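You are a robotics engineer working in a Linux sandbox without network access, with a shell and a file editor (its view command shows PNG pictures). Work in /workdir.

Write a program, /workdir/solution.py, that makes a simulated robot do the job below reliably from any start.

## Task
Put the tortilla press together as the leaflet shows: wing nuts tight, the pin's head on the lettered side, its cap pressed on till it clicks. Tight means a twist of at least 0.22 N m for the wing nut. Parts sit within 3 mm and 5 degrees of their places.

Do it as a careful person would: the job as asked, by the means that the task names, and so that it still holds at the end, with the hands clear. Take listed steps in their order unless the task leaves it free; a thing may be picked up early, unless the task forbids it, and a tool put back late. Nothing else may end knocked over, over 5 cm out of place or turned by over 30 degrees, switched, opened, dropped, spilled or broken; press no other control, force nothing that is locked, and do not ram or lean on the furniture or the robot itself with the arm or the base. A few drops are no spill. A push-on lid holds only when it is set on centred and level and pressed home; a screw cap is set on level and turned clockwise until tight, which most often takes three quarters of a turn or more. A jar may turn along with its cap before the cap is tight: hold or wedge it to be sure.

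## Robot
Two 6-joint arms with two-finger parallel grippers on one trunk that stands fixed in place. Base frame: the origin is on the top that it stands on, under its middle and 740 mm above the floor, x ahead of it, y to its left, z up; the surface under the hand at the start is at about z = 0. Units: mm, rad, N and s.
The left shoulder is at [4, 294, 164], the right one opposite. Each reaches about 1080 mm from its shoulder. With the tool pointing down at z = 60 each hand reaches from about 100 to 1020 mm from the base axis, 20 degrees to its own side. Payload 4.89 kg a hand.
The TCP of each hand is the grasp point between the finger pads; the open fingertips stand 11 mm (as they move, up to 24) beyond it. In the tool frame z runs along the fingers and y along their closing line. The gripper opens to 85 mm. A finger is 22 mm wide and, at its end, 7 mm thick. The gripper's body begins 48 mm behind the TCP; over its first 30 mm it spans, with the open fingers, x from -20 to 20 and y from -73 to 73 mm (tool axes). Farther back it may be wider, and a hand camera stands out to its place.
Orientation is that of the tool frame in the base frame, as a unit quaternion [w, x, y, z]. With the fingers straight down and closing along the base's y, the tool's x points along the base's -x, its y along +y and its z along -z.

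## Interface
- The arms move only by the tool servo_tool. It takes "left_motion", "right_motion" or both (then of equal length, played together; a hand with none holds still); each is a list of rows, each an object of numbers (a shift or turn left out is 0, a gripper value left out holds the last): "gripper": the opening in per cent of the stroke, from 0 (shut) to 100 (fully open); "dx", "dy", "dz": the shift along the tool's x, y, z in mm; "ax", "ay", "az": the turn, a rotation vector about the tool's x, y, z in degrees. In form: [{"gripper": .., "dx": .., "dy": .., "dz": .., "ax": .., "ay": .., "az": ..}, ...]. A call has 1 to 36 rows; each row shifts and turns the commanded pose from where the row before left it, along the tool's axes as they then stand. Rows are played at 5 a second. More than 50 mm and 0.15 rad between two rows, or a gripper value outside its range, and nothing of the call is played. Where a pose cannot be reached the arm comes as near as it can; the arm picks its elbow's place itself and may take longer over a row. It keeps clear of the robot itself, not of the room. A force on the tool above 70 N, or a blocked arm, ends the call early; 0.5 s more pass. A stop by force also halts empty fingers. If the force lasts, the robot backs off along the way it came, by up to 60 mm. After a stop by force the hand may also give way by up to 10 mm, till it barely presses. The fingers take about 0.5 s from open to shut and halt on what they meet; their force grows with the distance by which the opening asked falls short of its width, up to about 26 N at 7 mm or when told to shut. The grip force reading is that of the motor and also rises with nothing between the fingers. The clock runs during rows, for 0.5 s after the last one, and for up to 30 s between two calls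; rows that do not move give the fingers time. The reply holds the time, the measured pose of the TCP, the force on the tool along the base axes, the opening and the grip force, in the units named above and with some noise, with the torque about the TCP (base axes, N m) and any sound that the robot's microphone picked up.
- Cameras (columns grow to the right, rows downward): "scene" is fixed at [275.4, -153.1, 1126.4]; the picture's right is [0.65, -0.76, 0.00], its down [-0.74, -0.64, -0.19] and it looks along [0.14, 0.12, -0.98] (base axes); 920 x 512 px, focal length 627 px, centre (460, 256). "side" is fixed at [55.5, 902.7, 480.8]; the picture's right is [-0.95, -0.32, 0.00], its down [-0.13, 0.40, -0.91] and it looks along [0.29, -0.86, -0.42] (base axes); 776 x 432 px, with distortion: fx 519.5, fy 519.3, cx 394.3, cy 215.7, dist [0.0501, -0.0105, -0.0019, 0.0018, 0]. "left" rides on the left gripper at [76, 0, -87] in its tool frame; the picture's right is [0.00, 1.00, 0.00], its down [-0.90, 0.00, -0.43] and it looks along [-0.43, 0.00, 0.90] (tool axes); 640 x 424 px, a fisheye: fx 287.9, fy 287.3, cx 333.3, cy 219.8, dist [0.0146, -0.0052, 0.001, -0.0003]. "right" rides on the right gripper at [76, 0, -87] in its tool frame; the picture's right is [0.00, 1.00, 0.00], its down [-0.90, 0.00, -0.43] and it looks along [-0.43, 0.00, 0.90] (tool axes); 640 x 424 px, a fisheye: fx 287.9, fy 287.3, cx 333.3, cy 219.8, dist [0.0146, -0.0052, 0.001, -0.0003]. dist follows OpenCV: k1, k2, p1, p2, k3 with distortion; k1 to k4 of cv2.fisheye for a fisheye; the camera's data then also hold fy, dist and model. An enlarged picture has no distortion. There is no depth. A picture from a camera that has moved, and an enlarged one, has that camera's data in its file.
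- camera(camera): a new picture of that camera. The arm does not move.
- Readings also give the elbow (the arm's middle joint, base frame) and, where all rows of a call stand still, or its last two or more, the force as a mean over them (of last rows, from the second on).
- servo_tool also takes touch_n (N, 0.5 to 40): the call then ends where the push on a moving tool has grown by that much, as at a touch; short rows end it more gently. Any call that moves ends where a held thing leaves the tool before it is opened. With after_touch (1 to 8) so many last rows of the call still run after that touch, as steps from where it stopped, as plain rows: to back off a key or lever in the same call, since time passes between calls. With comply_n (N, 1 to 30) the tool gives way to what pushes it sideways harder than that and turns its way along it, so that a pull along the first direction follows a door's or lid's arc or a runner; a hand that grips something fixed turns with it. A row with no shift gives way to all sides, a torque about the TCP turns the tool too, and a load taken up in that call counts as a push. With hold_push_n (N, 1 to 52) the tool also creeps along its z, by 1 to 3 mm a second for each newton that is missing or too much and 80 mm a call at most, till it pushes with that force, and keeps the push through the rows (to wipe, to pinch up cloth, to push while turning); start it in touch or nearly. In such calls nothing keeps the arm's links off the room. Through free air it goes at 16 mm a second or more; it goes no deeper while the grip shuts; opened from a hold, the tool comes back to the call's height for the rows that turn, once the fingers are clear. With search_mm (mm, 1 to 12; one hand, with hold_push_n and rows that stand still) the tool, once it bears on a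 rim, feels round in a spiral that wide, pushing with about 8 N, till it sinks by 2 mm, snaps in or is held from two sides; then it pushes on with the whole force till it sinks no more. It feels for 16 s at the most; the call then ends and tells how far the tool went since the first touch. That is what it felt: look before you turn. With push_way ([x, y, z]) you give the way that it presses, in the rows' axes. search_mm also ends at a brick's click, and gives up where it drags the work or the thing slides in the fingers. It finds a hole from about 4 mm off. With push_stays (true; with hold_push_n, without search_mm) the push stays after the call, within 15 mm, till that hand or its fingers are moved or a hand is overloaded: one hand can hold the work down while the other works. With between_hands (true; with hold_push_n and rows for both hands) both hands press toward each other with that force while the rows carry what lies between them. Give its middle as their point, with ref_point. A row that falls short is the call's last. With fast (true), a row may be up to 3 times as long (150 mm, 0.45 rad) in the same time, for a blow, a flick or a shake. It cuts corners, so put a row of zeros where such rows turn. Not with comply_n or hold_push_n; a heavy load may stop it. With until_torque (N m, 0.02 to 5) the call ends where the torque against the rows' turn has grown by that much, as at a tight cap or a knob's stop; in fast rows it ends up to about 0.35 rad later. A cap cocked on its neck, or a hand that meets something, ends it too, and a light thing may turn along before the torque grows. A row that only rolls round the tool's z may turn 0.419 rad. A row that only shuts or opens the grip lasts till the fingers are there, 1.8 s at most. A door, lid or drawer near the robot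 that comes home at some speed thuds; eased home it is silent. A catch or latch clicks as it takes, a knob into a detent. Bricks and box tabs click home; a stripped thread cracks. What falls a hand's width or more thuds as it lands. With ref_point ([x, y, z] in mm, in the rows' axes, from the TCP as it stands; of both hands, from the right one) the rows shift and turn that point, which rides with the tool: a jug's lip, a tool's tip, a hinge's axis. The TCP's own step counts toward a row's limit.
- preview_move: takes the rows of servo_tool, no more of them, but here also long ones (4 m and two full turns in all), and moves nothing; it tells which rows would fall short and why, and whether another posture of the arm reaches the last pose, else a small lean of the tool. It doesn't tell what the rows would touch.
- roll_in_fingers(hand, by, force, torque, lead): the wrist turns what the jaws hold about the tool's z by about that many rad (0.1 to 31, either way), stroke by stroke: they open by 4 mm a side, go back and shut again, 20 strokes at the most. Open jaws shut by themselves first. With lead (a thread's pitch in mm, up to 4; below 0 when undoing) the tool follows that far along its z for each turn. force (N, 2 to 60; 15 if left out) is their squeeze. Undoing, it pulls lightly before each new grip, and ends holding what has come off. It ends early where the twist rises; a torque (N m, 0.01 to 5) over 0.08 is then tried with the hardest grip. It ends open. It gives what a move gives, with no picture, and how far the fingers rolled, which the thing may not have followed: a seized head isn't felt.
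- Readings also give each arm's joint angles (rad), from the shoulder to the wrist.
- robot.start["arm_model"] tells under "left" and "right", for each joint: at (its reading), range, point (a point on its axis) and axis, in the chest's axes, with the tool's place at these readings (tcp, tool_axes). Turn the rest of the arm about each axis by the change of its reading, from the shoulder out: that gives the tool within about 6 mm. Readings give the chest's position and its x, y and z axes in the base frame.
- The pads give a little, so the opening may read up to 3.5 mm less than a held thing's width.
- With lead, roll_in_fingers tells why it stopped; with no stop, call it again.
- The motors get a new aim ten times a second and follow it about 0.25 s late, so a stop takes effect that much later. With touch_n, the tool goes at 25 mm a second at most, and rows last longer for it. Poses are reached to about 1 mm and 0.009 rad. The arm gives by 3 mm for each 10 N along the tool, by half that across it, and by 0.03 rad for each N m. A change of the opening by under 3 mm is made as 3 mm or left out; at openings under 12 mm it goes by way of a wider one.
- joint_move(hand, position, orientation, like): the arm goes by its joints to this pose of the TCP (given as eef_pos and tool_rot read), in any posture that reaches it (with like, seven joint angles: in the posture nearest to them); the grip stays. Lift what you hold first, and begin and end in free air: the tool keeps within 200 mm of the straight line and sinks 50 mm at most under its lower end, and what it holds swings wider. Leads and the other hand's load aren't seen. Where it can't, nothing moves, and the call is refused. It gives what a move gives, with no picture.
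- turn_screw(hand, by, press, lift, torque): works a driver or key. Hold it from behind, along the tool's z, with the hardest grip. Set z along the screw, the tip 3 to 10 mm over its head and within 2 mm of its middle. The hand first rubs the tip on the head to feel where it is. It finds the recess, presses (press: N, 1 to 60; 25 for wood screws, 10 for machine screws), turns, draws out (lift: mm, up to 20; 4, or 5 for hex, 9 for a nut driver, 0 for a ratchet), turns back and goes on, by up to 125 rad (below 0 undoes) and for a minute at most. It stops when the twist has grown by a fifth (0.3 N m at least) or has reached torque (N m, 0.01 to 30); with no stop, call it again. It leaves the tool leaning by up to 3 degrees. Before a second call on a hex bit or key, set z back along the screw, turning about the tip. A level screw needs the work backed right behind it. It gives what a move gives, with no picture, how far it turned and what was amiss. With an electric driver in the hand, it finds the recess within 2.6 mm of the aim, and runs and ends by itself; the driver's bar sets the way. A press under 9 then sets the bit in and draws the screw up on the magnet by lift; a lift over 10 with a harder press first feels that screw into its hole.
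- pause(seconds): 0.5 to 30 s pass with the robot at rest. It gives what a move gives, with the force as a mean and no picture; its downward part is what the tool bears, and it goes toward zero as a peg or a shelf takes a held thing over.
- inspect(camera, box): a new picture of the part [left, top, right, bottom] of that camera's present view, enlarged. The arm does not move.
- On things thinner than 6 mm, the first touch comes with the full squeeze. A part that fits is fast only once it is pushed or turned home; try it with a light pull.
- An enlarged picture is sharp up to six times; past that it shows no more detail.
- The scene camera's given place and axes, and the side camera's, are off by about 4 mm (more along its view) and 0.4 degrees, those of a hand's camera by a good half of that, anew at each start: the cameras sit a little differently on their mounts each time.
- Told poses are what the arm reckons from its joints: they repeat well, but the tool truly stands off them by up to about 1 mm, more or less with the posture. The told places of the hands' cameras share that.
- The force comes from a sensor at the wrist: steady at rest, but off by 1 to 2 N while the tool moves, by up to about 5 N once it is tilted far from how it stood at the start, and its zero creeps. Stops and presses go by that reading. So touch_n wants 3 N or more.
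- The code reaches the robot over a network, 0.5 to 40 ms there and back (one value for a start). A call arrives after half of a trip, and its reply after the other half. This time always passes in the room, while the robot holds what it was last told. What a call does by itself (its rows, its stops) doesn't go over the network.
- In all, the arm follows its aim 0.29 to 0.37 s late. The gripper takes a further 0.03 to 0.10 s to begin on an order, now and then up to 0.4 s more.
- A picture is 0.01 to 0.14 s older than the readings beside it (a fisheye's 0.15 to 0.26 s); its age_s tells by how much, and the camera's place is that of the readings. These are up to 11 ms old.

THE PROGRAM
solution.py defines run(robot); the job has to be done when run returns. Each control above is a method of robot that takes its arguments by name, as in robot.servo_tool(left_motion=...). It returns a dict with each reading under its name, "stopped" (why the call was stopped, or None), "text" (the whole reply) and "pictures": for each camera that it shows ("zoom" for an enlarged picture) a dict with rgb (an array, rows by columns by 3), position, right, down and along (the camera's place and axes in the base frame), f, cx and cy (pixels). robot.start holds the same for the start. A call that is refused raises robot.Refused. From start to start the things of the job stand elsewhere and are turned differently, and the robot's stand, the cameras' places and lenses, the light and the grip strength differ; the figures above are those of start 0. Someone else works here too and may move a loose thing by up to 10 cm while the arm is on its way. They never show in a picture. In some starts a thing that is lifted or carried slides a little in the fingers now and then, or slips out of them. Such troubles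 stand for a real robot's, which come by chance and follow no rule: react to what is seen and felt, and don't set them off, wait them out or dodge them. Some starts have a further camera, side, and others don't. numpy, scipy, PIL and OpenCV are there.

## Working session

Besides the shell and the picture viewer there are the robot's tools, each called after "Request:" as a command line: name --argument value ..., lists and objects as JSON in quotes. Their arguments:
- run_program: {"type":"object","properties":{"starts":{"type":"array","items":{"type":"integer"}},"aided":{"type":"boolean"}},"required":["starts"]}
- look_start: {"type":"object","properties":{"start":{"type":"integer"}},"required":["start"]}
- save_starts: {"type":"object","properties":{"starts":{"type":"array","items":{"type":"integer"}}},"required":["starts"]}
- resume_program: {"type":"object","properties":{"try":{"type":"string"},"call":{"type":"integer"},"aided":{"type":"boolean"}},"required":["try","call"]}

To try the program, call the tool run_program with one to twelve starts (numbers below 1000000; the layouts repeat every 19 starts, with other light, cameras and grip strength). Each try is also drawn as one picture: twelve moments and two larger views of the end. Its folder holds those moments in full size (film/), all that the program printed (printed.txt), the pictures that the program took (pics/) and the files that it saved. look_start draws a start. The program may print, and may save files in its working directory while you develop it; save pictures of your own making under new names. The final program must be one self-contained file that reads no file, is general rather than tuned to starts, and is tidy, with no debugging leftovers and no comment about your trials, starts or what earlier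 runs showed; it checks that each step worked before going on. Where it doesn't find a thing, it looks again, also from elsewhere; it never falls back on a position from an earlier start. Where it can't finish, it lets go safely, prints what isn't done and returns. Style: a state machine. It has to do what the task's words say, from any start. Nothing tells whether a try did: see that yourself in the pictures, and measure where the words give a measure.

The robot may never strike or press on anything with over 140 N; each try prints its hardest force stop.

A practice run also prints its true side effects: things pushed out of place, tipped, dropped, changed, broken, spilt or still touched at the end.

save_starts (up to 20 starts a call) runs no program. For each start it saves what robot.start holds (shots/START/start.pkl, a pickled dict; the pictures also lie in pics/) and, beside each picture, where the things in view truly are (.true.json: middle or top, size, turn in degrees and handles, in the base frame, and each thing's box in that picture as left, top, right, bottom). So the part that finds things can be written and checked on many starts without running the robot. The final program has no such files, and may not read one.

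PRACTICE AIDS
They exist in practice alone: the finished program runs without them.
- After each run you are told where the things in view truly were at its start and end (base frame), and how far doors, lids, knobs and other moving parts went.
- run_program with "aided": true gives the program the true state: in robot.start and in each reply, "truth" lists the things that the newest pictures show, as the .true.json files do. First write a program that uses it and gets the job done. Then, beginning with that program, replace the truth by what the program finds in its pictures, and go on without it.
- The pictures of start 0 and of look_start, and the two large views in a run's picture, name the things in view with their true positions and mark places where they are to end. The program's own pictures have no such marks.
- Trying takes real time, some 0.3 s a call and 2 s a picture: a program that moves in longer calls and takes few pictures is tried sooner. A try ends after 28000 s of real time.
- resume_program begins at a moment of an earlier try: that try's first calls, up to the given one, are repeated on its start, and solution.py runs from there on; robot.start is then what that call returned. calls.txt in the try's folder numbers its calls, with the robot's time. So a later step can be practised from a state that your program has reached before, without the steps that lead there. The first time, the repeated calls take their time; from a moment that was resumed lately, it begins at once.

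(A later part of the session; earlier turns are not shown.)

```bash
cd /workdir; cat src/k_skills.py; cat src/i_grip.py
```

```text
# ---------------------------------------------------------------- looking closely

# Where to look at a part, as points in its frame and the size round them.
DETAILS = {"plate": [((0, 52, 9), 70), ((0, -52, 9), 70), ((BAR_X, 0, 30), 170)],
           "lever": [((10, 0, 0), 80), ((70, 0, 0), 110)], "pin": [((0, 0, 15), 60), ((0, 0, 70), 70)]}


def details(thing):
    whole = [(thing.shape.centre, 2 * thing.shape.radius + 24)]
    return [(carry(thing.pose, point), size) for point, size in DETAILS.get(thing.kind, whole)]


def best_fit(thing, starts, views, reach, spread):
    """The best fit of the thing near any of the start poses: (support, pose)."""
    fits = []
    for start in starts:
        for pose in (start, slide(thing.shape, [start], views, reach, thing)[0]):
            pose = fit_small(thing.kind, pose, views, (3, 2, 1.2, 0.7), thing, spread)
            fits.append((support(thing.shape, pose, views, thing, 0.6), pose))
    return max(fits, key=lambda fit: fit[0])


def best_lie(thing, views):
    """The best fit of a small thing in any of the ways that it may lie: (support, pose)."""
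    fits = [identify(thing.kind, lies, views, thing.middle, (13, 13, 8), 0.9, thing)[0] for lies in LIES[thing.kind]]
    return max(fits, key=lambda fit: fit[0])


def best_tumble(thing, views):
    """The best fit of a small thing, however it is turned: (support, pose)."""
    rough = identify(thing.kind, TUMBLES[thing.kind], views, thing.middle, (14, 14, 18), 2.0, thing, 12)
    return best_fit(thing, [pose for _, pose in rough[:3]], views, (2, 2, 2), (3, 3, 3, 10, 10, 10))


def grounded(room, thing, pose):
    """The pose of a small thing, brought to rest on what it is seen close above or in."""
    flat = thing.kind == "washer" and abs(pose[2, 2]) > 0.99
    pose = frame(pose[:3, 3]) if flat else pose
    lowest = min(carry(pose, thing.shape.corners), key=lambda corner: corner[2])
    floors = [room.height(pose[:3, 3]), RIDGE_TOP] if flat else [room.height(lowest)]
    rise = min((floor - lowest[2] for floor in floors), key=abs)
    return moved(pose, rise * Z) if abs(rise) < 2.5 else pose


def examine(arm, thing):
    """Look closely at how a loose thing lies. Gives the share of its edges that the pictures bear out."""
    if thing.kind == "plate":
        views = look_twice(arm, thing.middle, 270, thing=thing)
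        share, pose = best_fit(thing, [thing.pose], views, (10, 10, 10), (4, 4, 4, 2, 2, 3))
    elif thing.kind == "lever":
        aslant = Z + 0.7 * thing.pose[:3, 1] * np.sign(thing.pose[0, 1])
        views = [look(arm, carry(thing.pose, (x, 0, 12)), 110, way, thing=thing)
                 for x, way in ((20, Z), (20, aslant), (218, aslant), (218, Z))]
        middle = shift(*thing.shape.centre)
        for rolls in ((0, 8, -8), range(0, 180, 15)):
            starts = [thing.pose @ middle @ spin @ turn(X, roll) @ inverse(middle)
                      for spin in spins(Z, 180) for roll in rolls]
            share, pose = best_fit(thing, starts, views, (8, 8, 10), (4, 4, 4, 6, 6, 3))
            if share > 0.9:
                break
    else:
        size = 2 * thing.shape.radius + 40
        views = look_twice(arm, thing.middle, size, thing=thing)
        share, pose = best_lie(thing, views)
        if share < SURE[thing.kind] + 0.1:
            across = unit(np.cross(Z, views[1].pose[:3, 3] - views[0].pose[:3, 3]))
            views.append(look(arm, thing.middle, size, Z + 0.6 * across, thing=thing))
            share, pose = best_lie(thing, views)
        if share < SURE[thing.kind] + 0.1:
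            tumbled = best_tumble(thing, views)
            share, pose = tumbled if tumbled[0] > max(share, SURE[thing.kind]) + 0.08 else (share, pose)
        pose = grounded(arm.room, thing, pose)
    if share > SURE[thing.kind]:
        thing.pose, thing.examined = pose, True
        for board in arm.room.things:
            if board.kind in BOARDS and thing.shape.radius < 30:
                board.pose = refine([(board.shape, view) for view in views], board.pose, frame(thing.middle),
                                    (0.3, 0.3, 0.1, 0.01, 0.01, 0.05), (3, 2, 1.2), board)
    return share


def confirm(arm, thing):
    """From just above, see that the thing still lies where it was, and sharpen its pose."""
    views = [arm.zoom(point, size + 10) for point, size in details(thing)]
    share, pose = best_fit(thing, [thing.pose], views, (4, 4, 0), (3, 3, 0.1, 0.2, 0.2, 3))
    if share < SURE[thing.kind] - 0.1:
        raise Mishap(f"the {thing.kind} is no longer where it was seen")
    thing.pose = pose


def measure_hold(arm, grip):
    """See how the load sits between the fingers, where it may have slid or swung."""
    load = arm.load
    views = [arm.zoom(point, size) for point, size in details(load)]
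    sights, pinch = [(load.shape, view) for view in views], shift(*carry(inverse(grip.tool), grip.point))
    pivot, round_sided = arm.pose @ pinch, load.kind in ("washer", "nut", "cap")

    def fit(start, spread):
        pose = refine(sights, start, pivot, spread, (3, 2, 1.2, 0.7, 0.5), load, load.pose)
        return support(load.shape, pose, views, load, 0.5), pose

    share, pose = fit(load.pose, (2, 0.2, 0.25, 0.5, 1, 1))
    if share < SURE[load.kind] + 0.1:
        starts = [pivot @ turn(Y, swing) @ shift(aside, 0, out) @ turn(X, roll) @ inverse(pivot) @ load.pose
                  for swing in (0, 4, -4, 10, -10, 20, -20, 35, -35) for aside in (0, 4, -4) for out in (0, 4)
                  for roll in ((0, 10, -10) if round_sided else (0,))]
        starts.sort(key=lambda start: -support(load.shape, start, views, load, 1.5))
        spread = (3, 0.3, 3, 8, 12, 8) if round_sided else (4, 0.3, 4, 1, 12, 2)
        looser = max((fit(start, spread) for start in starts[:10]), key=lambda entry: entry[0])
        share, pose = looser if looser[0] > share + 0.06 else (share, pose)
    if share < SURE[load.kind] - 0.2 or abs(arm.width - arm.held_width) > 3:
        raise Mishap(f"the {load.kind} does not sit in the fingers as it should")
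    arm.hold, load.pose = inverse(arm.pose) @ pose, pose


def locate_base(base, place, views):
    """The base's pose, most closely at the landmark of this place; None where that does not show."""
    pivot = base.pose @ shift(*place.sights.mean(0))
    rough = slide(base.shape, [base.pose], views, (9, 9, 2), base)[0]
    rough = refine([(base.shape, view) for view in views], rough, pivot, (3, 3, 1, 0.01, 0.01, 0.5), (3, 2, 1.2), base)
    spread = (1, 1, 1, 0.01, 0.01, 0.5 if len(place.sights) > 1 else 0.01)
    fits = []
    for start in (base.pose, rough):
        pose = slide(place.landmark, [start], views, (2.4, 2.4, 2.4), base, 0.3)[0]
        pose = refine([(place.landmark, view) for view in views], pose, pivot, spread, (0.8, 0.5, 0.4), base)
        fits.append((support(place.landmark, pose, views, base, 0.35), pose))
    share, pose = max(fits, key=lambda fit: fit[0])
    return pose if share > 0.45 else None


def misplacement(place, base, pose):
    """By how many mm and degrees a part at this pose is off its place."""
    target, centre = base.pose @ place.pose, SHAPES[place.kind].centre
    distance = max(np.linalg.norm(carry(target, point) - carry(pose, point)) for point in (centre, (0, 0, 0)))
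    if len(place.twins) > 2:
        return distance, min(angle(pose[:3, 2], (target @ twin)[:3, 2]) for twin in place.twins)
    return distance, min(gap(pose, target @ twin)[1] for twin in place.twins)


# ---------------------------------------------------------------- taking and letting go

def shortfall(arm, goal, way):
    return float((goal[:3, 3] - arm.pose[:3, 3]) @ way)


def lower(arm, goal, way, force=5.0, beyond=0.0):
    """Go along the way to the goal, or till a touch. Gives the mm by which the hand stayed short."""
    touched = arm.feel(way * (shortfall(arm, goal, way) + beyond), force)
    short = shortfall(arm, goal, way)
    if touched:
        arm.glide(moved(arm.pose, -0.5 * way))
    return short


def feel_round(arm, goal, way):
    """With the load on a rim, feel for the hole and push it in. Gives the mm by which the hand stayed short."""
    arm.call([{}, {}], hold_push_n=9, search_mm=3, push_way=(way @ arm.pose[:3, :3]).tolist())
    astray = np.linalg.norm(np.cross(goal[:3, 3] - arm.pose[:3, 3], way))
    return shortfall(arm, goal, way) if astray < 4.5 and abs(arm.width - arm.held_width) < 1.5 else np.inf


def take(arm, thing, grip, stance):
    """Grip the thing and lift it."""
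    spin = inverse(thing.pose) @ stance.part
    way = approach_way(stance.tool)
    arm.open(max(stance.opening, 44))
    arm.travel(moved(stance.tool, -LIFT * way))
    confirm(arm, thing)
    stance.part = thing.pose @ spin
    tool = stance.part @ grip.tool
    # A flat washer or a wing tip on the table is nipped with the corners of the pads, which rest on the table too.
    grazing = thing.kind in ("washer", "nut") and arm.room.hand_distance(tool, grip.width, [thing]) < 1
    arm.open(min(stance.opening, grip.width + 6) if grazing else stance.opening)
    arm.settle(moved(tool, -22 * way), carry(inverse(grip.tool), grip.point), way, 0.4 if grazing else 0.6)
    if grazing:
        arm.feel(way * (shortfall(arm, tool, way) + 3.5), 3.5)
    else:
        lower(arm, tool, way)
    if shortfall(arm, tool, way) > 3:
        raise Trouble(f"the fingers met something on their way to the {thing.kind}")
    arm.shut((grip.width + 0.5, grip.width - 3.2) if thing.kind == "washer" else ())
    if not max(grip.width - 4.5, 0.8) < arm.width < grip.width + 3:
        raise Trouble(f"the fingers did not close on the {thing.kind}")
    astray = twist(untwist(inverse(arm.pose) @ tool) * (1, 0, 1, 0, 1, 0))
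    arm.load, arm.hold, arm.held_width = thing, astray @ inverse(grip.tool), arm.width
    arm.follow(between(arm.pose, moved(arm.pose, -10 * way), 3) + [moved(arm.pose, -back * way) for back in (20, 32, LIFT)])
    measure_hold(arm, grip)


def release(arm, opening=0.0):
    """Open the fingers and draw the hand away."""
    way = approach_way(arm.pose)
    arm.load = None
    arm.open(max(opening, arm.width + 6))
    arm.follow([moved(arm.pose, -back * way) for back in (4, 10, 20, 32, LIFT)])


def set_down(arm, stance):
    """Put the load down where the stance has it, however it now sits in the fingers."""
    thing = arm.load
    tool = moved(stance.tool, carry(stance.part, thing.shape.centre) - carry(stance.tool @ arm.hold, thing.shape.centre))
    if max(gap(arm.pose, moved(tool, 25 * Z)) / np.array([30, 5])) < 1:
        arm.glide(moved(tool, 25 * Z))
    else:
        arm.travel(moved(tool, 25 * Z))
    lower(arm, tool, -Z, 3.5, 2.0)
    release(arm, stance.opening)
    thing.examined = False


# ---------------------------------------------------------------- fastening

NUT_TORQUE = 0.33
HUB_GRIP_HEIGHT = 29.5
PITCH = 1.0
CAP_FORCE = 32.0
GIVE = 0.22


def start_thread(arm):
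    """Give the nut on the stud's tip half a turn. Tells whether the thread then holds it against a light pull."""
    down = -arm.pose[2, :3]
    row = dict(zip(("ax", "ay", "az"), (down * STROKE_TURN / 24).tolist()))
    reply = arm.call([row] * 24 + [{}] * 2, hold_push_n=3, push_way=down.tolist(), until_torque=0.2,
                     ref_point=arm.hold[:3, 3].tolist())
    pushing = arm.force[2]
    arm.glide(moved(arm.pose, 3.4 * Z), 1.2)
    holds = pushing - arm.force[2] > 5
    arm.glide(moved(arm.pose, -2.2 * Z))
    return holds and not reply["stopped"]


def regrip_nut(arm, point, back):
    """Let go of the nut, roll back by so many degrees, and grip it across its hub with the TCP at the point.

    Gives the twist that the wrist reads with nothing in the fingers.
    """
    count = int(back // 23) + 1
    arm.call([{"gripper": 100 * STROKE_OPENING / STROKE}, {}] + [{"az": -back / count}] * count + [{}] * 2)
    idle, square = arm.torque[2], upright(point, heading(-arm.pose[:3, 0]))
    distance, degrees = gap(arm.pose, square)
    rows = rows_through(arm.pose, between(arm.pose, square)) + [{}] * 2 if distance > 0.8 or degrees > 1 else []
    arm.call(rows + [{"gripper": 0}, {}])
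    if arm.width < 0.8:
        raise Trouble("the wing nut has come off the stud")
    return idle


def screw_down(arm, seat):
    """Turn the started nut down stroke by stroke, at last in small steps. Tells whether it got tight on its seat."""
    nut, arm.load = arm.load, None
    back = (heading(nut.pose[:3, 0]) - heading(-arm.pose[:3, 0]) - 10) % 180 + 10
    height, left, snug = nut.pose[2, 3] - seat[2], 0.0, False
    for _ in range(60):
        if left < 3:
            idle = regrip_nut(arm, seat + (max(height, 0) + HUB_GRIP_HEIGHT) * Z, back)
            left, back = left + back, STROKE_TURN
        before, count = heading(arm.pose[:3, 0]), int(left // 15) + 1
        if snug:
            reply = arm.call([{"az": 4}, {}, {}])
        else:
            reply = arm.call([{"az": left / count}] * count + [{}], until_torque=0.1)
        turned = (before - heading(arm.pose[:3, 0]) + 30) % 360 - 30
        left, height = left - turned, height - PITCH * turned / 360
        if snug and arm.torque[2] - idle > NUT_TORQUE:
            return abs(height) < 2.5
        snug = bool(reply["stopped"]) or arm.torque[2] - idle > 0.08
    return False


def press_together(arm, goal, way):
    """Push the held cap along the way while the other hand pushes back as hard. Tells whether it clicked."""
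    hands, ways = (arm, arm.partner), (way, -way)

    def push_with(force):
        steps = [np.clip(GIVE * (force - push), -8, 2) for push in pushes]
        rows = [rows_through(hand.pose, [moved(hand.pose, step * along)]) + [{}] * 3
                for hand, step, along in zip(hands, steps, ways)]
        arm.call(*rows)

    for _ in range(40):
        pushes = [(hand.idle_force - hand.force) @ along for hand, along in zip(hands, ways)]
        if arm.clicked or min(pushes) > CAP_FORCE or shortfall(arm, goal, way) < -8:
            break
        push_with(max(min(pushes), 0) + 4.5)
    push_with(0)
    return arm.clicked


# ---------------------------------------------------------------- choosing a grip

ANY_TILT = range(-180, 180, 15)
STEEPEST = 66.0
LIFT = 45.0
# The turns that leave a part as it is.
TWINS = {"plate": [frame()], "block": [frame()], "nut": spins(Z, 180), "lever": spins(X, 180),
         "washer": spins(Z, 15) + [turn(X, 180) @ spin for spin in spins(Z, 15)],
         "pin": spins(Z, 15), "cap": spins(Z, 15)}


class Grip:
    """A way to hold a part: the tool's pose in the part's frame, and the point between the pads."""

    def __init__(self, tool, point, width, cost):
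        self.tool, self.point, self.width, self.cost = tool, np.array(point, float), width, cost


def pinches(point, camera, approach, width, pads, tilts=(0,), best_tilt=0, cost=0.0, flip_cost=0.0):
    """Grips about a point, tilted about the closing line. Pads are (aside, how far the tips reach beyond it)."""
    square = frame(point, np.column_stack([camera, np.cross(approach, camera), approach]))
    return [Grip(square @ turn(Z, flip) @ turn(Y, tilt) @ shift(aside, 0, reach - fingertip(width)), point, width,
                 cost + flip_cost * bool(flip) + abs(tilt - best_tilt) / 25 + 0.7 * rank)
            for flip in (0, 180) for tilt in tilts for rank, (aside, reach) in enumerate(pads)]


def skew_pinches(degrees):
    """Grips on the wing tips of a nut that lies on one wing, so that the closing line is askew to them."""
    camera, tips = turn(Z, degrees)[:3, 1], np.array([(side * 18, 0, 14.3) for side in SIDES])
    grips = [grip for tip in tips for grip in pinches(
        tips.mean(0) + (tip @ camera) * camera, camera, -Z, 35, [(0, 1), (10.3, 0.7), (-10.3, 0.7)],
        [side * tilt for side in SIDES for tilt in range(30, 136, 15)], cost=3)]
    return [grip for grip in grips
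            if (np.abs(carry(inverse(grip.tool), tips)[:, ::2]) < (10.5, fingertip(35))).all()]


GRIPS = {
    "plate": pinches((BAR_X, 0, 40), Y, -Z, 24, [(0, 15)]),
    "block": (pinches((BLOCK_HOLE, 0, 0), X, -Z, 24, [(0, 6), (0, 1)], ANY_TILT, flip_cost=0.5)
              + pinches((0, 0, 0), Y, -Z, 52, [(0, 5), (0, 1), (4, 2), (-4, 2)], ANY_TILT, cost=2)),
    "washer": (pinches((0, 0, 0), X, -Z, 20, [(0, 4)], flip_cost=0.1)
               + pinches((0, 0, 0), X, -Z, 20, [(9.3, 3.3), (11.4, 1.8)], (62,), 62, cost=2, flip_cost=0.1)
               + pinches((0, 0, 0), X, -Z, 20, [(6, 4), (8.5, 3)], range(15, 91, 15), cost=2, flip_cost=0.1)),
    "nut": (pinches((0, 0, 5), X, -Z, 14, [(0, 2), (4, 2), (-4, 2)], ANY_TILT)
            + pinches((0, 0, 14.3), Y, -Z, 36, [(0, 7), (0, 4), (0, 2), (6, 4), (-6, 4), (7, 3), (-7, 3),
                                                (9, 2), (-9, 2), (10, 1.2), (-10, 1.2)], ANY_TILT, cost=1)
            + pinches((0, 0, 14), X, -Z, 4, [(0, 3.5)], cost=2) + skew_pinches(19) + skew_pinches(-19)),
    "lever": [grip for x, cost in ((65, 0), (100, 3), (140, 4), (180, 6))
              for approach, width, pads in ((-Z, 22, [(0, 6), (0, 2)]), (-Y, 24, [(0, 1), (0, -2)]))
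              for grip in pinches((x, 0, 0), -X, approach, width, pads, range(-45, 46, 15), cost=cost, flip_cost=2)],
    "pin": pinches((0, 0, 8), Z, X, 22, [(-4, 4), (-6, 3), (0, 5)], range(-45, 46, 15), 45, flip_cost=3),
    "cap": pinches((0, 0, 8), X, -Z, 20, [(3, 4), (0, 4), (-3, 4), (6, 4), (-6, 4), (5, 2), (-5, 2), (0, 1.5)],
                   range(0, 181, 15), 60, flip_cost=0.1) + pinches((0, 0, 8), X, -Z, 20, [(-3, 4), (-6, 4), (-5, 2)],
                                                                   range(-165, 0, 15), -60, cost=1),
}


def levelled(kind, pose):
    """A round part's pose, spun so that its y lies level."""
    across = carry(inverse(frame(rotation=pose[:3, :3])), np.cross(Z, pose[:3, 2]))
    return pose @ turn(Z, heading(across) - 90) if len(TWINS[kind]) > 2 else pose


def approach_way(tool):
    """The steepest way down that keeps a thing between the open fingers."""
    return unit(tool[2, 1] * tool[:3, 1] - Z)


def awkwardness(arm, tool):
    """How little a tool pose is liked, for its lean and the posture that it takes."""
    if -tool[2, 2] < np.cos(np.radians(STEEPEST)) or (joints := arm.linkage.solve(tool)) is None:
        return np.inf
    reach = np.linalg.norm(tool[:2, 3] - arm.linkage.foot[:2])
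    return ((angle(tool[:3, 2], -Z) / 40) ** 2 + 3 * abs(tool[2, 1]) + abs(reach - 450) / 250
            + (joints[5] / 2.6) ** 4 + (np.cos(joints[4]) / 0.75) ** 4)


def leeway(arm, tools, opening, ignore=(), others=None):
    """The hand's least gap to anything at these poses; below zero where the arm cannot pass through them."""
    postures = [arm.reaches(tool, others, with_hand=False, width=opening) for tool in tools]
    if any(joints is None for joints in postures) or np.abs(np.diff(postures, axis=0)).max(initial=0) > 1.2:
        return -1.0
    return min(arm.room.hand_distance(tool, opening, ignore) for tool in tools)


def tightness(room_left):
    return 4 / (min(room_left, 6) + 0.3) if room_left > 0.25 else np.inf


class Stance:
    """Where a hand takes or sets a part, and how wide it opens there."""

    def __init__(self, cost, part, tool, opening):
        self.cost, self.part, self.tool, self.opening = cost, part, tool, opening


def least_cost(arm, grip, poses):
    return min((awkwardness(arm, pose @ grip.tool) for pose in poses), default=np.inf) + tightness(np.inf)


def best_stance(arm, grip, poses, rate, limit):
    """The best stance with this grip on a part at any of the poses, if one costs less than the limit.

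    Rate gives the further cost and the opening for a tool pose.
    """
    rated = [(awkwardness(arm, pose @ grip.tool), pose) for pose in poses]
    best = None
    for cost, pose in sorted(rated, key=lambda entry: entry[0]):
        if cost + tightness(np.inf) >= limit:
            break
        extra, opening = rate(arm, grip, pose @ grip.tool)
        if cost + extra < limit:
            limit = cost + extra
            best = Stance(limit, pose, pose @ grip.tool, opening)
    return best


def rate_taking(arm, grip, tool):
    path = [moved(tool, -back * approach_way(tool)) for back in (0, 10, 22, LIFT)]
    if arm.overhead(path[-1], width=grip.width + 14) is None:
        return np.inf, 0
    return min((cost + tightness(leeway(arm, path, grip.width + more)), grip.width + more)
               for more, cost in ((14, 0), (7, 1), (4, 3)))


def lies_of(thing):
    return [levelled(thing.kind, thing.pose) @ twin for twin in TWINS[thing.kind]]


class Plan:
    """How a part gets from where it lies to a pose: which arm, with which grip."""

    def __init__(self, arm, grip, take, put):
        self.arm, self.grip, self.take, self.put = arm, grip, take, put

    def passable(self, thing):
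        """Whether the arm has a free way between the two stances with the thing in its fingers."""
        arm, lifted = self.arm, moved(self.take.tool, -LIFT * approach_way(self.take.tool))
        arm.load, arm.hold = thing, inverse(self.grip.tool)
        poses = arm.way_between(lifted, arm.linkage.solve(lifted), self.put.tool)
        arm.load = None
        return poses is not None


def plan_move(thing, holds, lies, rate_lying, goals, rate_goal):
    """The best plan that takes the thing from one of the lies to one of the goals, or None.

    The holds to choose from are pairs of an arm and a grip.
    """
    options = []
    for arm, grip in holds:
        taking = least_cost(arm, grip, lies)
        if taking < np.inf:
            putting = least_cost(arm, grip, goals)
            options.append((grip.cost + taking + putting, putting, arm, grip))
    best, limit = None, 60.0
    for floor, putting_floor, arm, grip in sorted(options, key=lambda option: option[0]):
        if floor >= limit:
            break
        take = best_stance(arm, grip, lies, rate_lying, limit - grip.cost - putting_floor)
        put = take and best_stance(arm, grip, goals, rate_goal, limit - grip.cost - take.cost)
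        if put and Plan(arm, grip, take, put).passable(thing):
            best, limit = Plan(arm, grip, take, put), grip.cost + take.cost + put.cost - 0.2
    return best


# ---------------------------------------------------------------- setting a part down to take it anew

# The rolls at which a part may be let go of: the handy ones, as it rights itself from a slight roll,
# and those from which it has to be moved once more.
RESTS = {"plate": ([0], []), "lever": ([0, 28, -28], []), "washer": ([0, 30], []), "pin": ([95.5], []),
         "block": ([0, 15, -15], [90, -90]), "nut": ([0, 20], [114]), "cap": ([0, 90], [])}


def free_spots(arms, thing):
    """A few level places for the thing's middle, with room about them and in easy reach."""
    room, radius = arms[0].room, min(thing.shape.radius, 50)
    standing = np.vstack([carry(other.pose, other.shape.skin[other.shape.skin[:, 2] > BOARD_TOP + 1]
                                if other.kind in BOARDS else other.shape.skin)
                          for other in room.things if other is not thing])[:, :2]
    spots = []
    for x, y in product(range(170, 601, 25), range(-475, 476, 25)):
        around = min(np.linalg.norm(standing - (x, y), axis=1).min(),
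                     room.wall_distance(np.array([[x, y, 30, 120]]))) - radius
        reach = min(np.linalg.norm(arm.linkage.foot[:2] - (x, y)) for arm in arms)
        if around > 15:
            way = np.linalg.norm(thing.middle[:2] - (x, y))
            spots.append((abs(reach - 450) / 3 + way / 12 - min(around, 70), x, y))
    chosen = []
    for _, x, y in sorted(spots):
        if len(chosen) < 4 and all(np.linalg.norm(other[:2] - (x, y)) > 70 for other in chosen):
            heights = [room.height(point, [thing]) for point in circle(radius + 6, (x, y), 8)]
            if np.ptp(heights) < 1 and heights[0] < BASE_TOP - 5:
                chosen.append(np.array([x, y, heights[0]]))
    # To be rolled over, the lever juts out from a board, which leaves room for a finger under it.
    for board in room.all("plate board") if thing.kind == "lever" else []:
        inner = board.shape.half[:2] - 24
        chosen += [carry(board.pose, (*inner * spot, BOARD_TOP)) for side in SIDES for along in (-0.6, 0.6)
                   for spot in ((side, along), (along, side))]
    return chosen


def resting_poses(room, thing, spots, lie):
    """The poses in which the thing, tilted as in the lie, has room on the spots."""
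    lie = frame(rotation=levelled(thing.kind, lie)[:3, :3]) @ shift(*-thing.shape.centre)
    lie = moved(lie, -Z * carry(lie, thing.shape.corners)[:, 2].min())
    poses = []
    for spot, spin in product(spots, spins(Z, 30)):
        pose = frame(spot) @ spin @ lie
        balls = np.insert(carry(pose, thing.shape.skin) + 12 * Z, 3, 10, axis=1)
        if min(room.thing_distance(balls, [thing]), room.wall_distance(balls), balls[:, 0].min() - TRUNK_FRONT) > 0:
            poses += [pose @ twin for twin in TWINS[thing.kind] if len(TWINS[thing.kind]) < 3 or abs(twin[0, 0]) > 0.99]
    return poses


def rate_resting(thing):
    def rate(arm, grip, tool):
        # A part may be let go of just above the table, unless one finger lies under it.
        path = [moved(tool, rise * Z) for rise in (3 if abs(tool[2, 1]) < 0.4 else 0, 20, 45)]
        return tightness(leeway(arm, path, grip.width + 8, [thing])), grip.width + 8
    return rate


def plan_rest(arms, holds, thing):
    """The best plan to set the thing down on a free spot, in the handiest way that it can be."""
    spots, rate = free_spots(arms, thing), rate_resting(thing)
    handy, unhandy = ([resting_poses(arms[0].room, thing, spots, turn(X, roll)) for roll in rolls]
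                      for rolls in RESTS[thing.kind])

    def plan_to(poses):
        return plan_move(thing, holds, lies_of(thing), rate_taking, poses, rate)

    for poses in handy:
        if plan := plan_to(poses):
            return plan
    for poses in filter(plan_to, unhandy):
        while onward := plan_move(thing, holds, poses, rate, sum(handy, []), rate):
            if plan := plan_to([onward.take.part]):
                return plan
            poses = [pose for pose in poses if pose is not onward.take.part]
    elsewhere = [spot for spot in spots if np.linalg.norm((spot - thing.middle)[:2]) > 30]
    return plan_to(resting_poses(arms[0].room, thing, elsewhere, thing.pose))
```

```bash
cd /workdir; cat dev/inj.py; cat dev/t35.py; cat dev/t38.py; cat dev/par.sh; cat dev/t10.py; cat dev/brief.sh
```

```text
import os, re
TABLE = {9: [(1,'close'), (9,'lift')], 1: [(3,'close'), (8,'lift'), (5,'lift')], 3: [(5,'close'), (7,'close')], 15: [(0,'close'), (8,'hover')],
         16: [(2,'lift'), (9,'hover')], 7: [(4,'hover'), (6,'hover')], 10: [(0,'lift'), (7,'lift'), (3,'lift')], 2: [(1,'hover'), (6,'lift'), (8,'lift')],
         5: [(4,'close'), (9,'lift'), (7,'hover')], 18: [(2,'hover'), (5,'lift'), (8,'close')]}
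_m = re.search(r'start(\d+)', os.getcwd()); TODO = None; AIM = [True]
def drop(job, when):
    global TODO
    if TODO is None:
        k = int(_m.group(1)) % 19 if _m else list(TABLE)[int(abs(job.robot.start['left_eef_pos'][0]) * 10) % len(TABLE)]
        TODO = list(TABLE[k]); print('setback-plan', os.getcwd(), TODO)
    key = (job.places.index(job.place), when)
    if key in TODO:
        TODO.remove(key); arm = job.plan.arm; load, arm.load = arm.load, None
        print('setback INJECT', job.place.name, when, load.middle)
        arm.call([{'gripper': (arm.width + 12) / .85}, {}, {}]); arm.load = load
        arm.call([{'gripper': 0}, {}, {}])
_align, _insert, _settle, _goal = Job.align, Job.insert, Arm.settle, Job.goal
def align(self):
    drop(self, 'lift'); return _align(self)
def insert(self):
    drop(self, 'hover'); CUR['job'] = self
    if self.place.kind == 'cap' and AIM:
        AIM.pop(); a = CUR['tap'].n; pose = self.place.pose
        off = 2.6 * np.array([np.cos(a), 0, np.sin(a)]); print('setback INJECT cap aim', off)
        self.place.pose = moved(pose, off)
        try: return _insert(self)
        finally: self.place.pose = pose; CUR['job'] = None
    try: return _insert(self)
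    finally: CUR['job'] = None
def settle(self, *a):
    _settle(self, *a)
    if CUR.get('job'): drop(CUR['job'], 'close')
Job.align, Job.insert, Arm.settle = align, insert, settle
from t10 import *
STABLE={'block':[(0,0),(90,0),(-90,0),(180,0),(0,90)],'washer':[(0,0),(0,0),(90,0)],'nut':[(0,0),(114,0),(114,0)],'pin':[(95.5,0),(95.5,0),(95.5,0),(0,0)],'cap':[(0,0),(180,0),(90,0)],'lever':[(0,0)],'plate':[(0,0)]}
def chain(room,arms,base,pl,th,placed):
    out=''
    for k in range(7):
        p=plan_move(th,list(product(arms,[g for g in GRIPS[pl.kind] if fit_for_placing(pl.kind,g)])),lies_of(th),rate_taking,[base.pose@pl.pose@t for t in pl.twins],rate_placing(pl,room,th))
        if p: return out+'ok'
        near=[o for o in room.things if o.kind in WANTED and o is not th and o not in placed and th.shape.distance(carry(inverse(th.pose),[o.middle]),o.shape.radius)<40]
        for o in [th]+near:
            q=plan_rest(arms,list(product(arms,GRIPS[o.kind])),o)
            if q: break
        if not q: return out+'NONE'
        out+=f'S{"" if o is th else o.kind}{angle(q.put.part[:3,2],Z):.0f} '; o.pose=q.put.part
        if o.kind in('nut','block') and angle(o.pose[:3,2],Z)<30: o.pose=shift(*o.pose[:2,3],room.height(o.middle)+(11.8 if o.kind=='block' else 0))@turn(Z,heading(o.pose[:3,0]))
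        if o.kind=='washer': o.pose=shift(*o.pose[:2,3],room.height(o.middle)+1)
    return out+'LOOP'
def case(s,i,seed):
    rng=np.random.default_rng([seed,s,i])
    tap,room,arms=scene(s); base=room.first('base'); used=[]
    for pl in press_places()[:i+1]:
        th=[t for t in room.all(pl.kind) if t not in used][0]; used.append(th)
        if len(used)<=i: th.pose=base.pose@pl.pose
    roll,pitch=STABLE[th.kind][rng.integers(len(STABLE[th.kind]))]
    for _ in range(300):
        at=th.middle[:2]+rng.uniform(-75,75,2)
        yaw=rng.uniform(0,360) if th.kind in WANTED else heading(th.pose[:3,0])+rng.uniform(-20,20)
        lie=turn(Z,yaw)@turn(Y,pitch)@turn(X,roll)@shift(*-th.shape.centre)
        pts=carry(lie,th.shape.corners); hs=[room.height((*(at+p[:2]),0),[th]) for p in pts[::max(1,len(pts)//24)]]
        pose=moved(lie,(*at,max(hs)-pts[:,2].min()))
        skin=carry(pose,th.shape.skin[::3])
        if np.ptp(hs)<1 and max(hs)<20 and skin[:,0].min()>110 and skin[:,1].min()>room.right+15 and all(o.shape.distance(carry(inverse(o.pose),skin+1.5*Z),0)>1 for o in room.things if o is not th): break
    else: return None
    th.pose=pose
    return room,arms,base,pl,th,used[:-1],(roll,pitch,round(yaw))
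if __name__=='__main__':
  seed=int(sys.argv[1])
  for s in (0,1,3,4,5,6,7,8,9,11,12,13,14,15,16,18):
    for i in (0,1,3,5,7,8,9):
        c=case(s,i,seed)
        if c is None: continue
        t0=time.time(); m=c[4].middle.round()
        print(seed,s,i,c[4].kind,c[6],m,chain(*c[:6]),round(time.time()-t0),flush=True)
from lib import *
d=sys.argv[1]
for call in map(int,sys.argv[2:]):
    job=state(d,call); th=job.thing; room=job.room
    for a,y in zip(job.arms,(420,-380)): a.pose=upright((346,y,450)); a.joints=a.linkage.solve(a.pose)
    print(call,th.kind,th.middle,'z',th.pose[:3,2],'x',th.pose[:3,0],'low',carry(th.pose,th.shape.corners)[:,2].min())
    print([(t.kind,t.middle.round().tolist(),round(heading(t.pose[:3,0]))) for t in room.things if np.linalg.norm(t.middle-th.middle)<200 and t is not th])
    for arm in job.arms:
        res=[]
        for grip in GRIPS[th.kind]:
            take=best_stance(arm,grip,lies_of(th),rate_taking,60)
            if take: res.append(f"w{grip.width}/{angle(take.tool[:3,2],-Z):.0f}:{take.cost:.0f}")
        print(arm.name,res)
#!/bin/bash
export OMP_NUM_THREADS=1 OPENBLAS_NUM_THREADS=1; cd /workdir/dev
python3 $1 ${2:-0,1,2,3,4,5,6,7,8} > /tmp/a.txt 2>&1 &  python3 $1 ${3:-9,10,11,12,13,14,15,16,18} > /tmp/b.txt 2>&1; wait; cat /tmp/a.txt /tmp/b.txt
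from fake import *
import lib
g=load(); globals().update({k:v for k,v in g.items() if not k.startswith('__')})
cv2.setNumThreads(1)
def scene(s):
    d=DATA[s]; tap,room,arms=setup(Fake(s))
    th,room.front,room.right=pickle.load(open(f'/tmp/room{s}.pkl','rb'))
    room.things=[Thing(*t) for t in th if t[0] not in('base',)]+[Thing(*true_pose(truths(d,'base')[0]))]
    room.things+=[Thing(*t) for t in pickle.load(open(f'/tmp/small{s}.pkl','rb'))]
    for a,y in zip(arms,(420,-380)): a.pose=upright((346,y,450)); a.joints=a.linkage.solve(a.pose)
    return tap,room,arms
def desc(p):
    return f"{p.arm.name[0]} w{p.grip.width} g{p.grip.cost:.0f} t{p.take.cost:.1f}/{angle(p.take.tool[:3,2],-Z):.0f} p{p.put.cost:.1f}/{angle(p.put.tool[:3,2],-Z):.0f}"
if __name__=='__main__':
  for s in map(int,sys.argv[1].split(',')):
    tap,room,arms=scene(s); base=room.first('base'); used=[]; out=f'{s} '; t0=time.time()
    for pl in press_places():
        th=[t for t in room.all(pl.kind) if t not in used][0]; used.append(th)
        for k in range(3):
            p=plan_move(th,list(product(arms,[g for g in GRIPS[pl.kind] if fit_for_placing(pl.kind,g)])),lies_of(th),rate_taking,[base.pose@pl.pose@t for t in pl.twins],rate_placing(pl,room,th))
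            if p: break
            q=plan_rest(arms,list(product(arms,GRIPS[th.kind])),th)
            if not q: break
            out+=f'|STAGE{angle(q.put.part[:3,2],Z):.0f}@{q.put.part[:2,3].round()} '+desc(q); th.pose=q.put.part
            if th.kind in('nut','block') and angle(th.pose[:3,2],Z)<30: th.pose=shift(*th.pose[:3,3])@turn(Z,heading(th.pose[:3,0]))
        out+=f'|{pl.kind[:2]} '+(desc(p) if p and (p.grip.cost+p.take.cost+p.put.cost>9 or len(sys.argv)>2) else p.arm.name[0] if p else 'NONE')
        th.pose=base.pose@pl.pose
    print(out,round(time.time()-t0),flush=True)
#!/bin/bash
# brief.sh run [starts]: one line per start
cd /workdir; for d in runs/$1_start*; do echo "== $d"; grep -E '^(short|thread False|screwed|pressed|setback|not done|   plan.*staging=True)|crack|thud|Traceback' $d/trace.txt | cut -c1-110 | sed -E 's/(short.* -?[0-9]+\.[0-9])[0-9]*/\1/; s/^short //; s/thread ([-0-9.]+) \[.* ([-0-9.]+) *\]/T\1,\2/; s/   plan /P/; s/staging=True //; s/ None//' | paste -sd'|' | sed 's/  */ /g; s/ on the / /g; s/ side//g'; done
```

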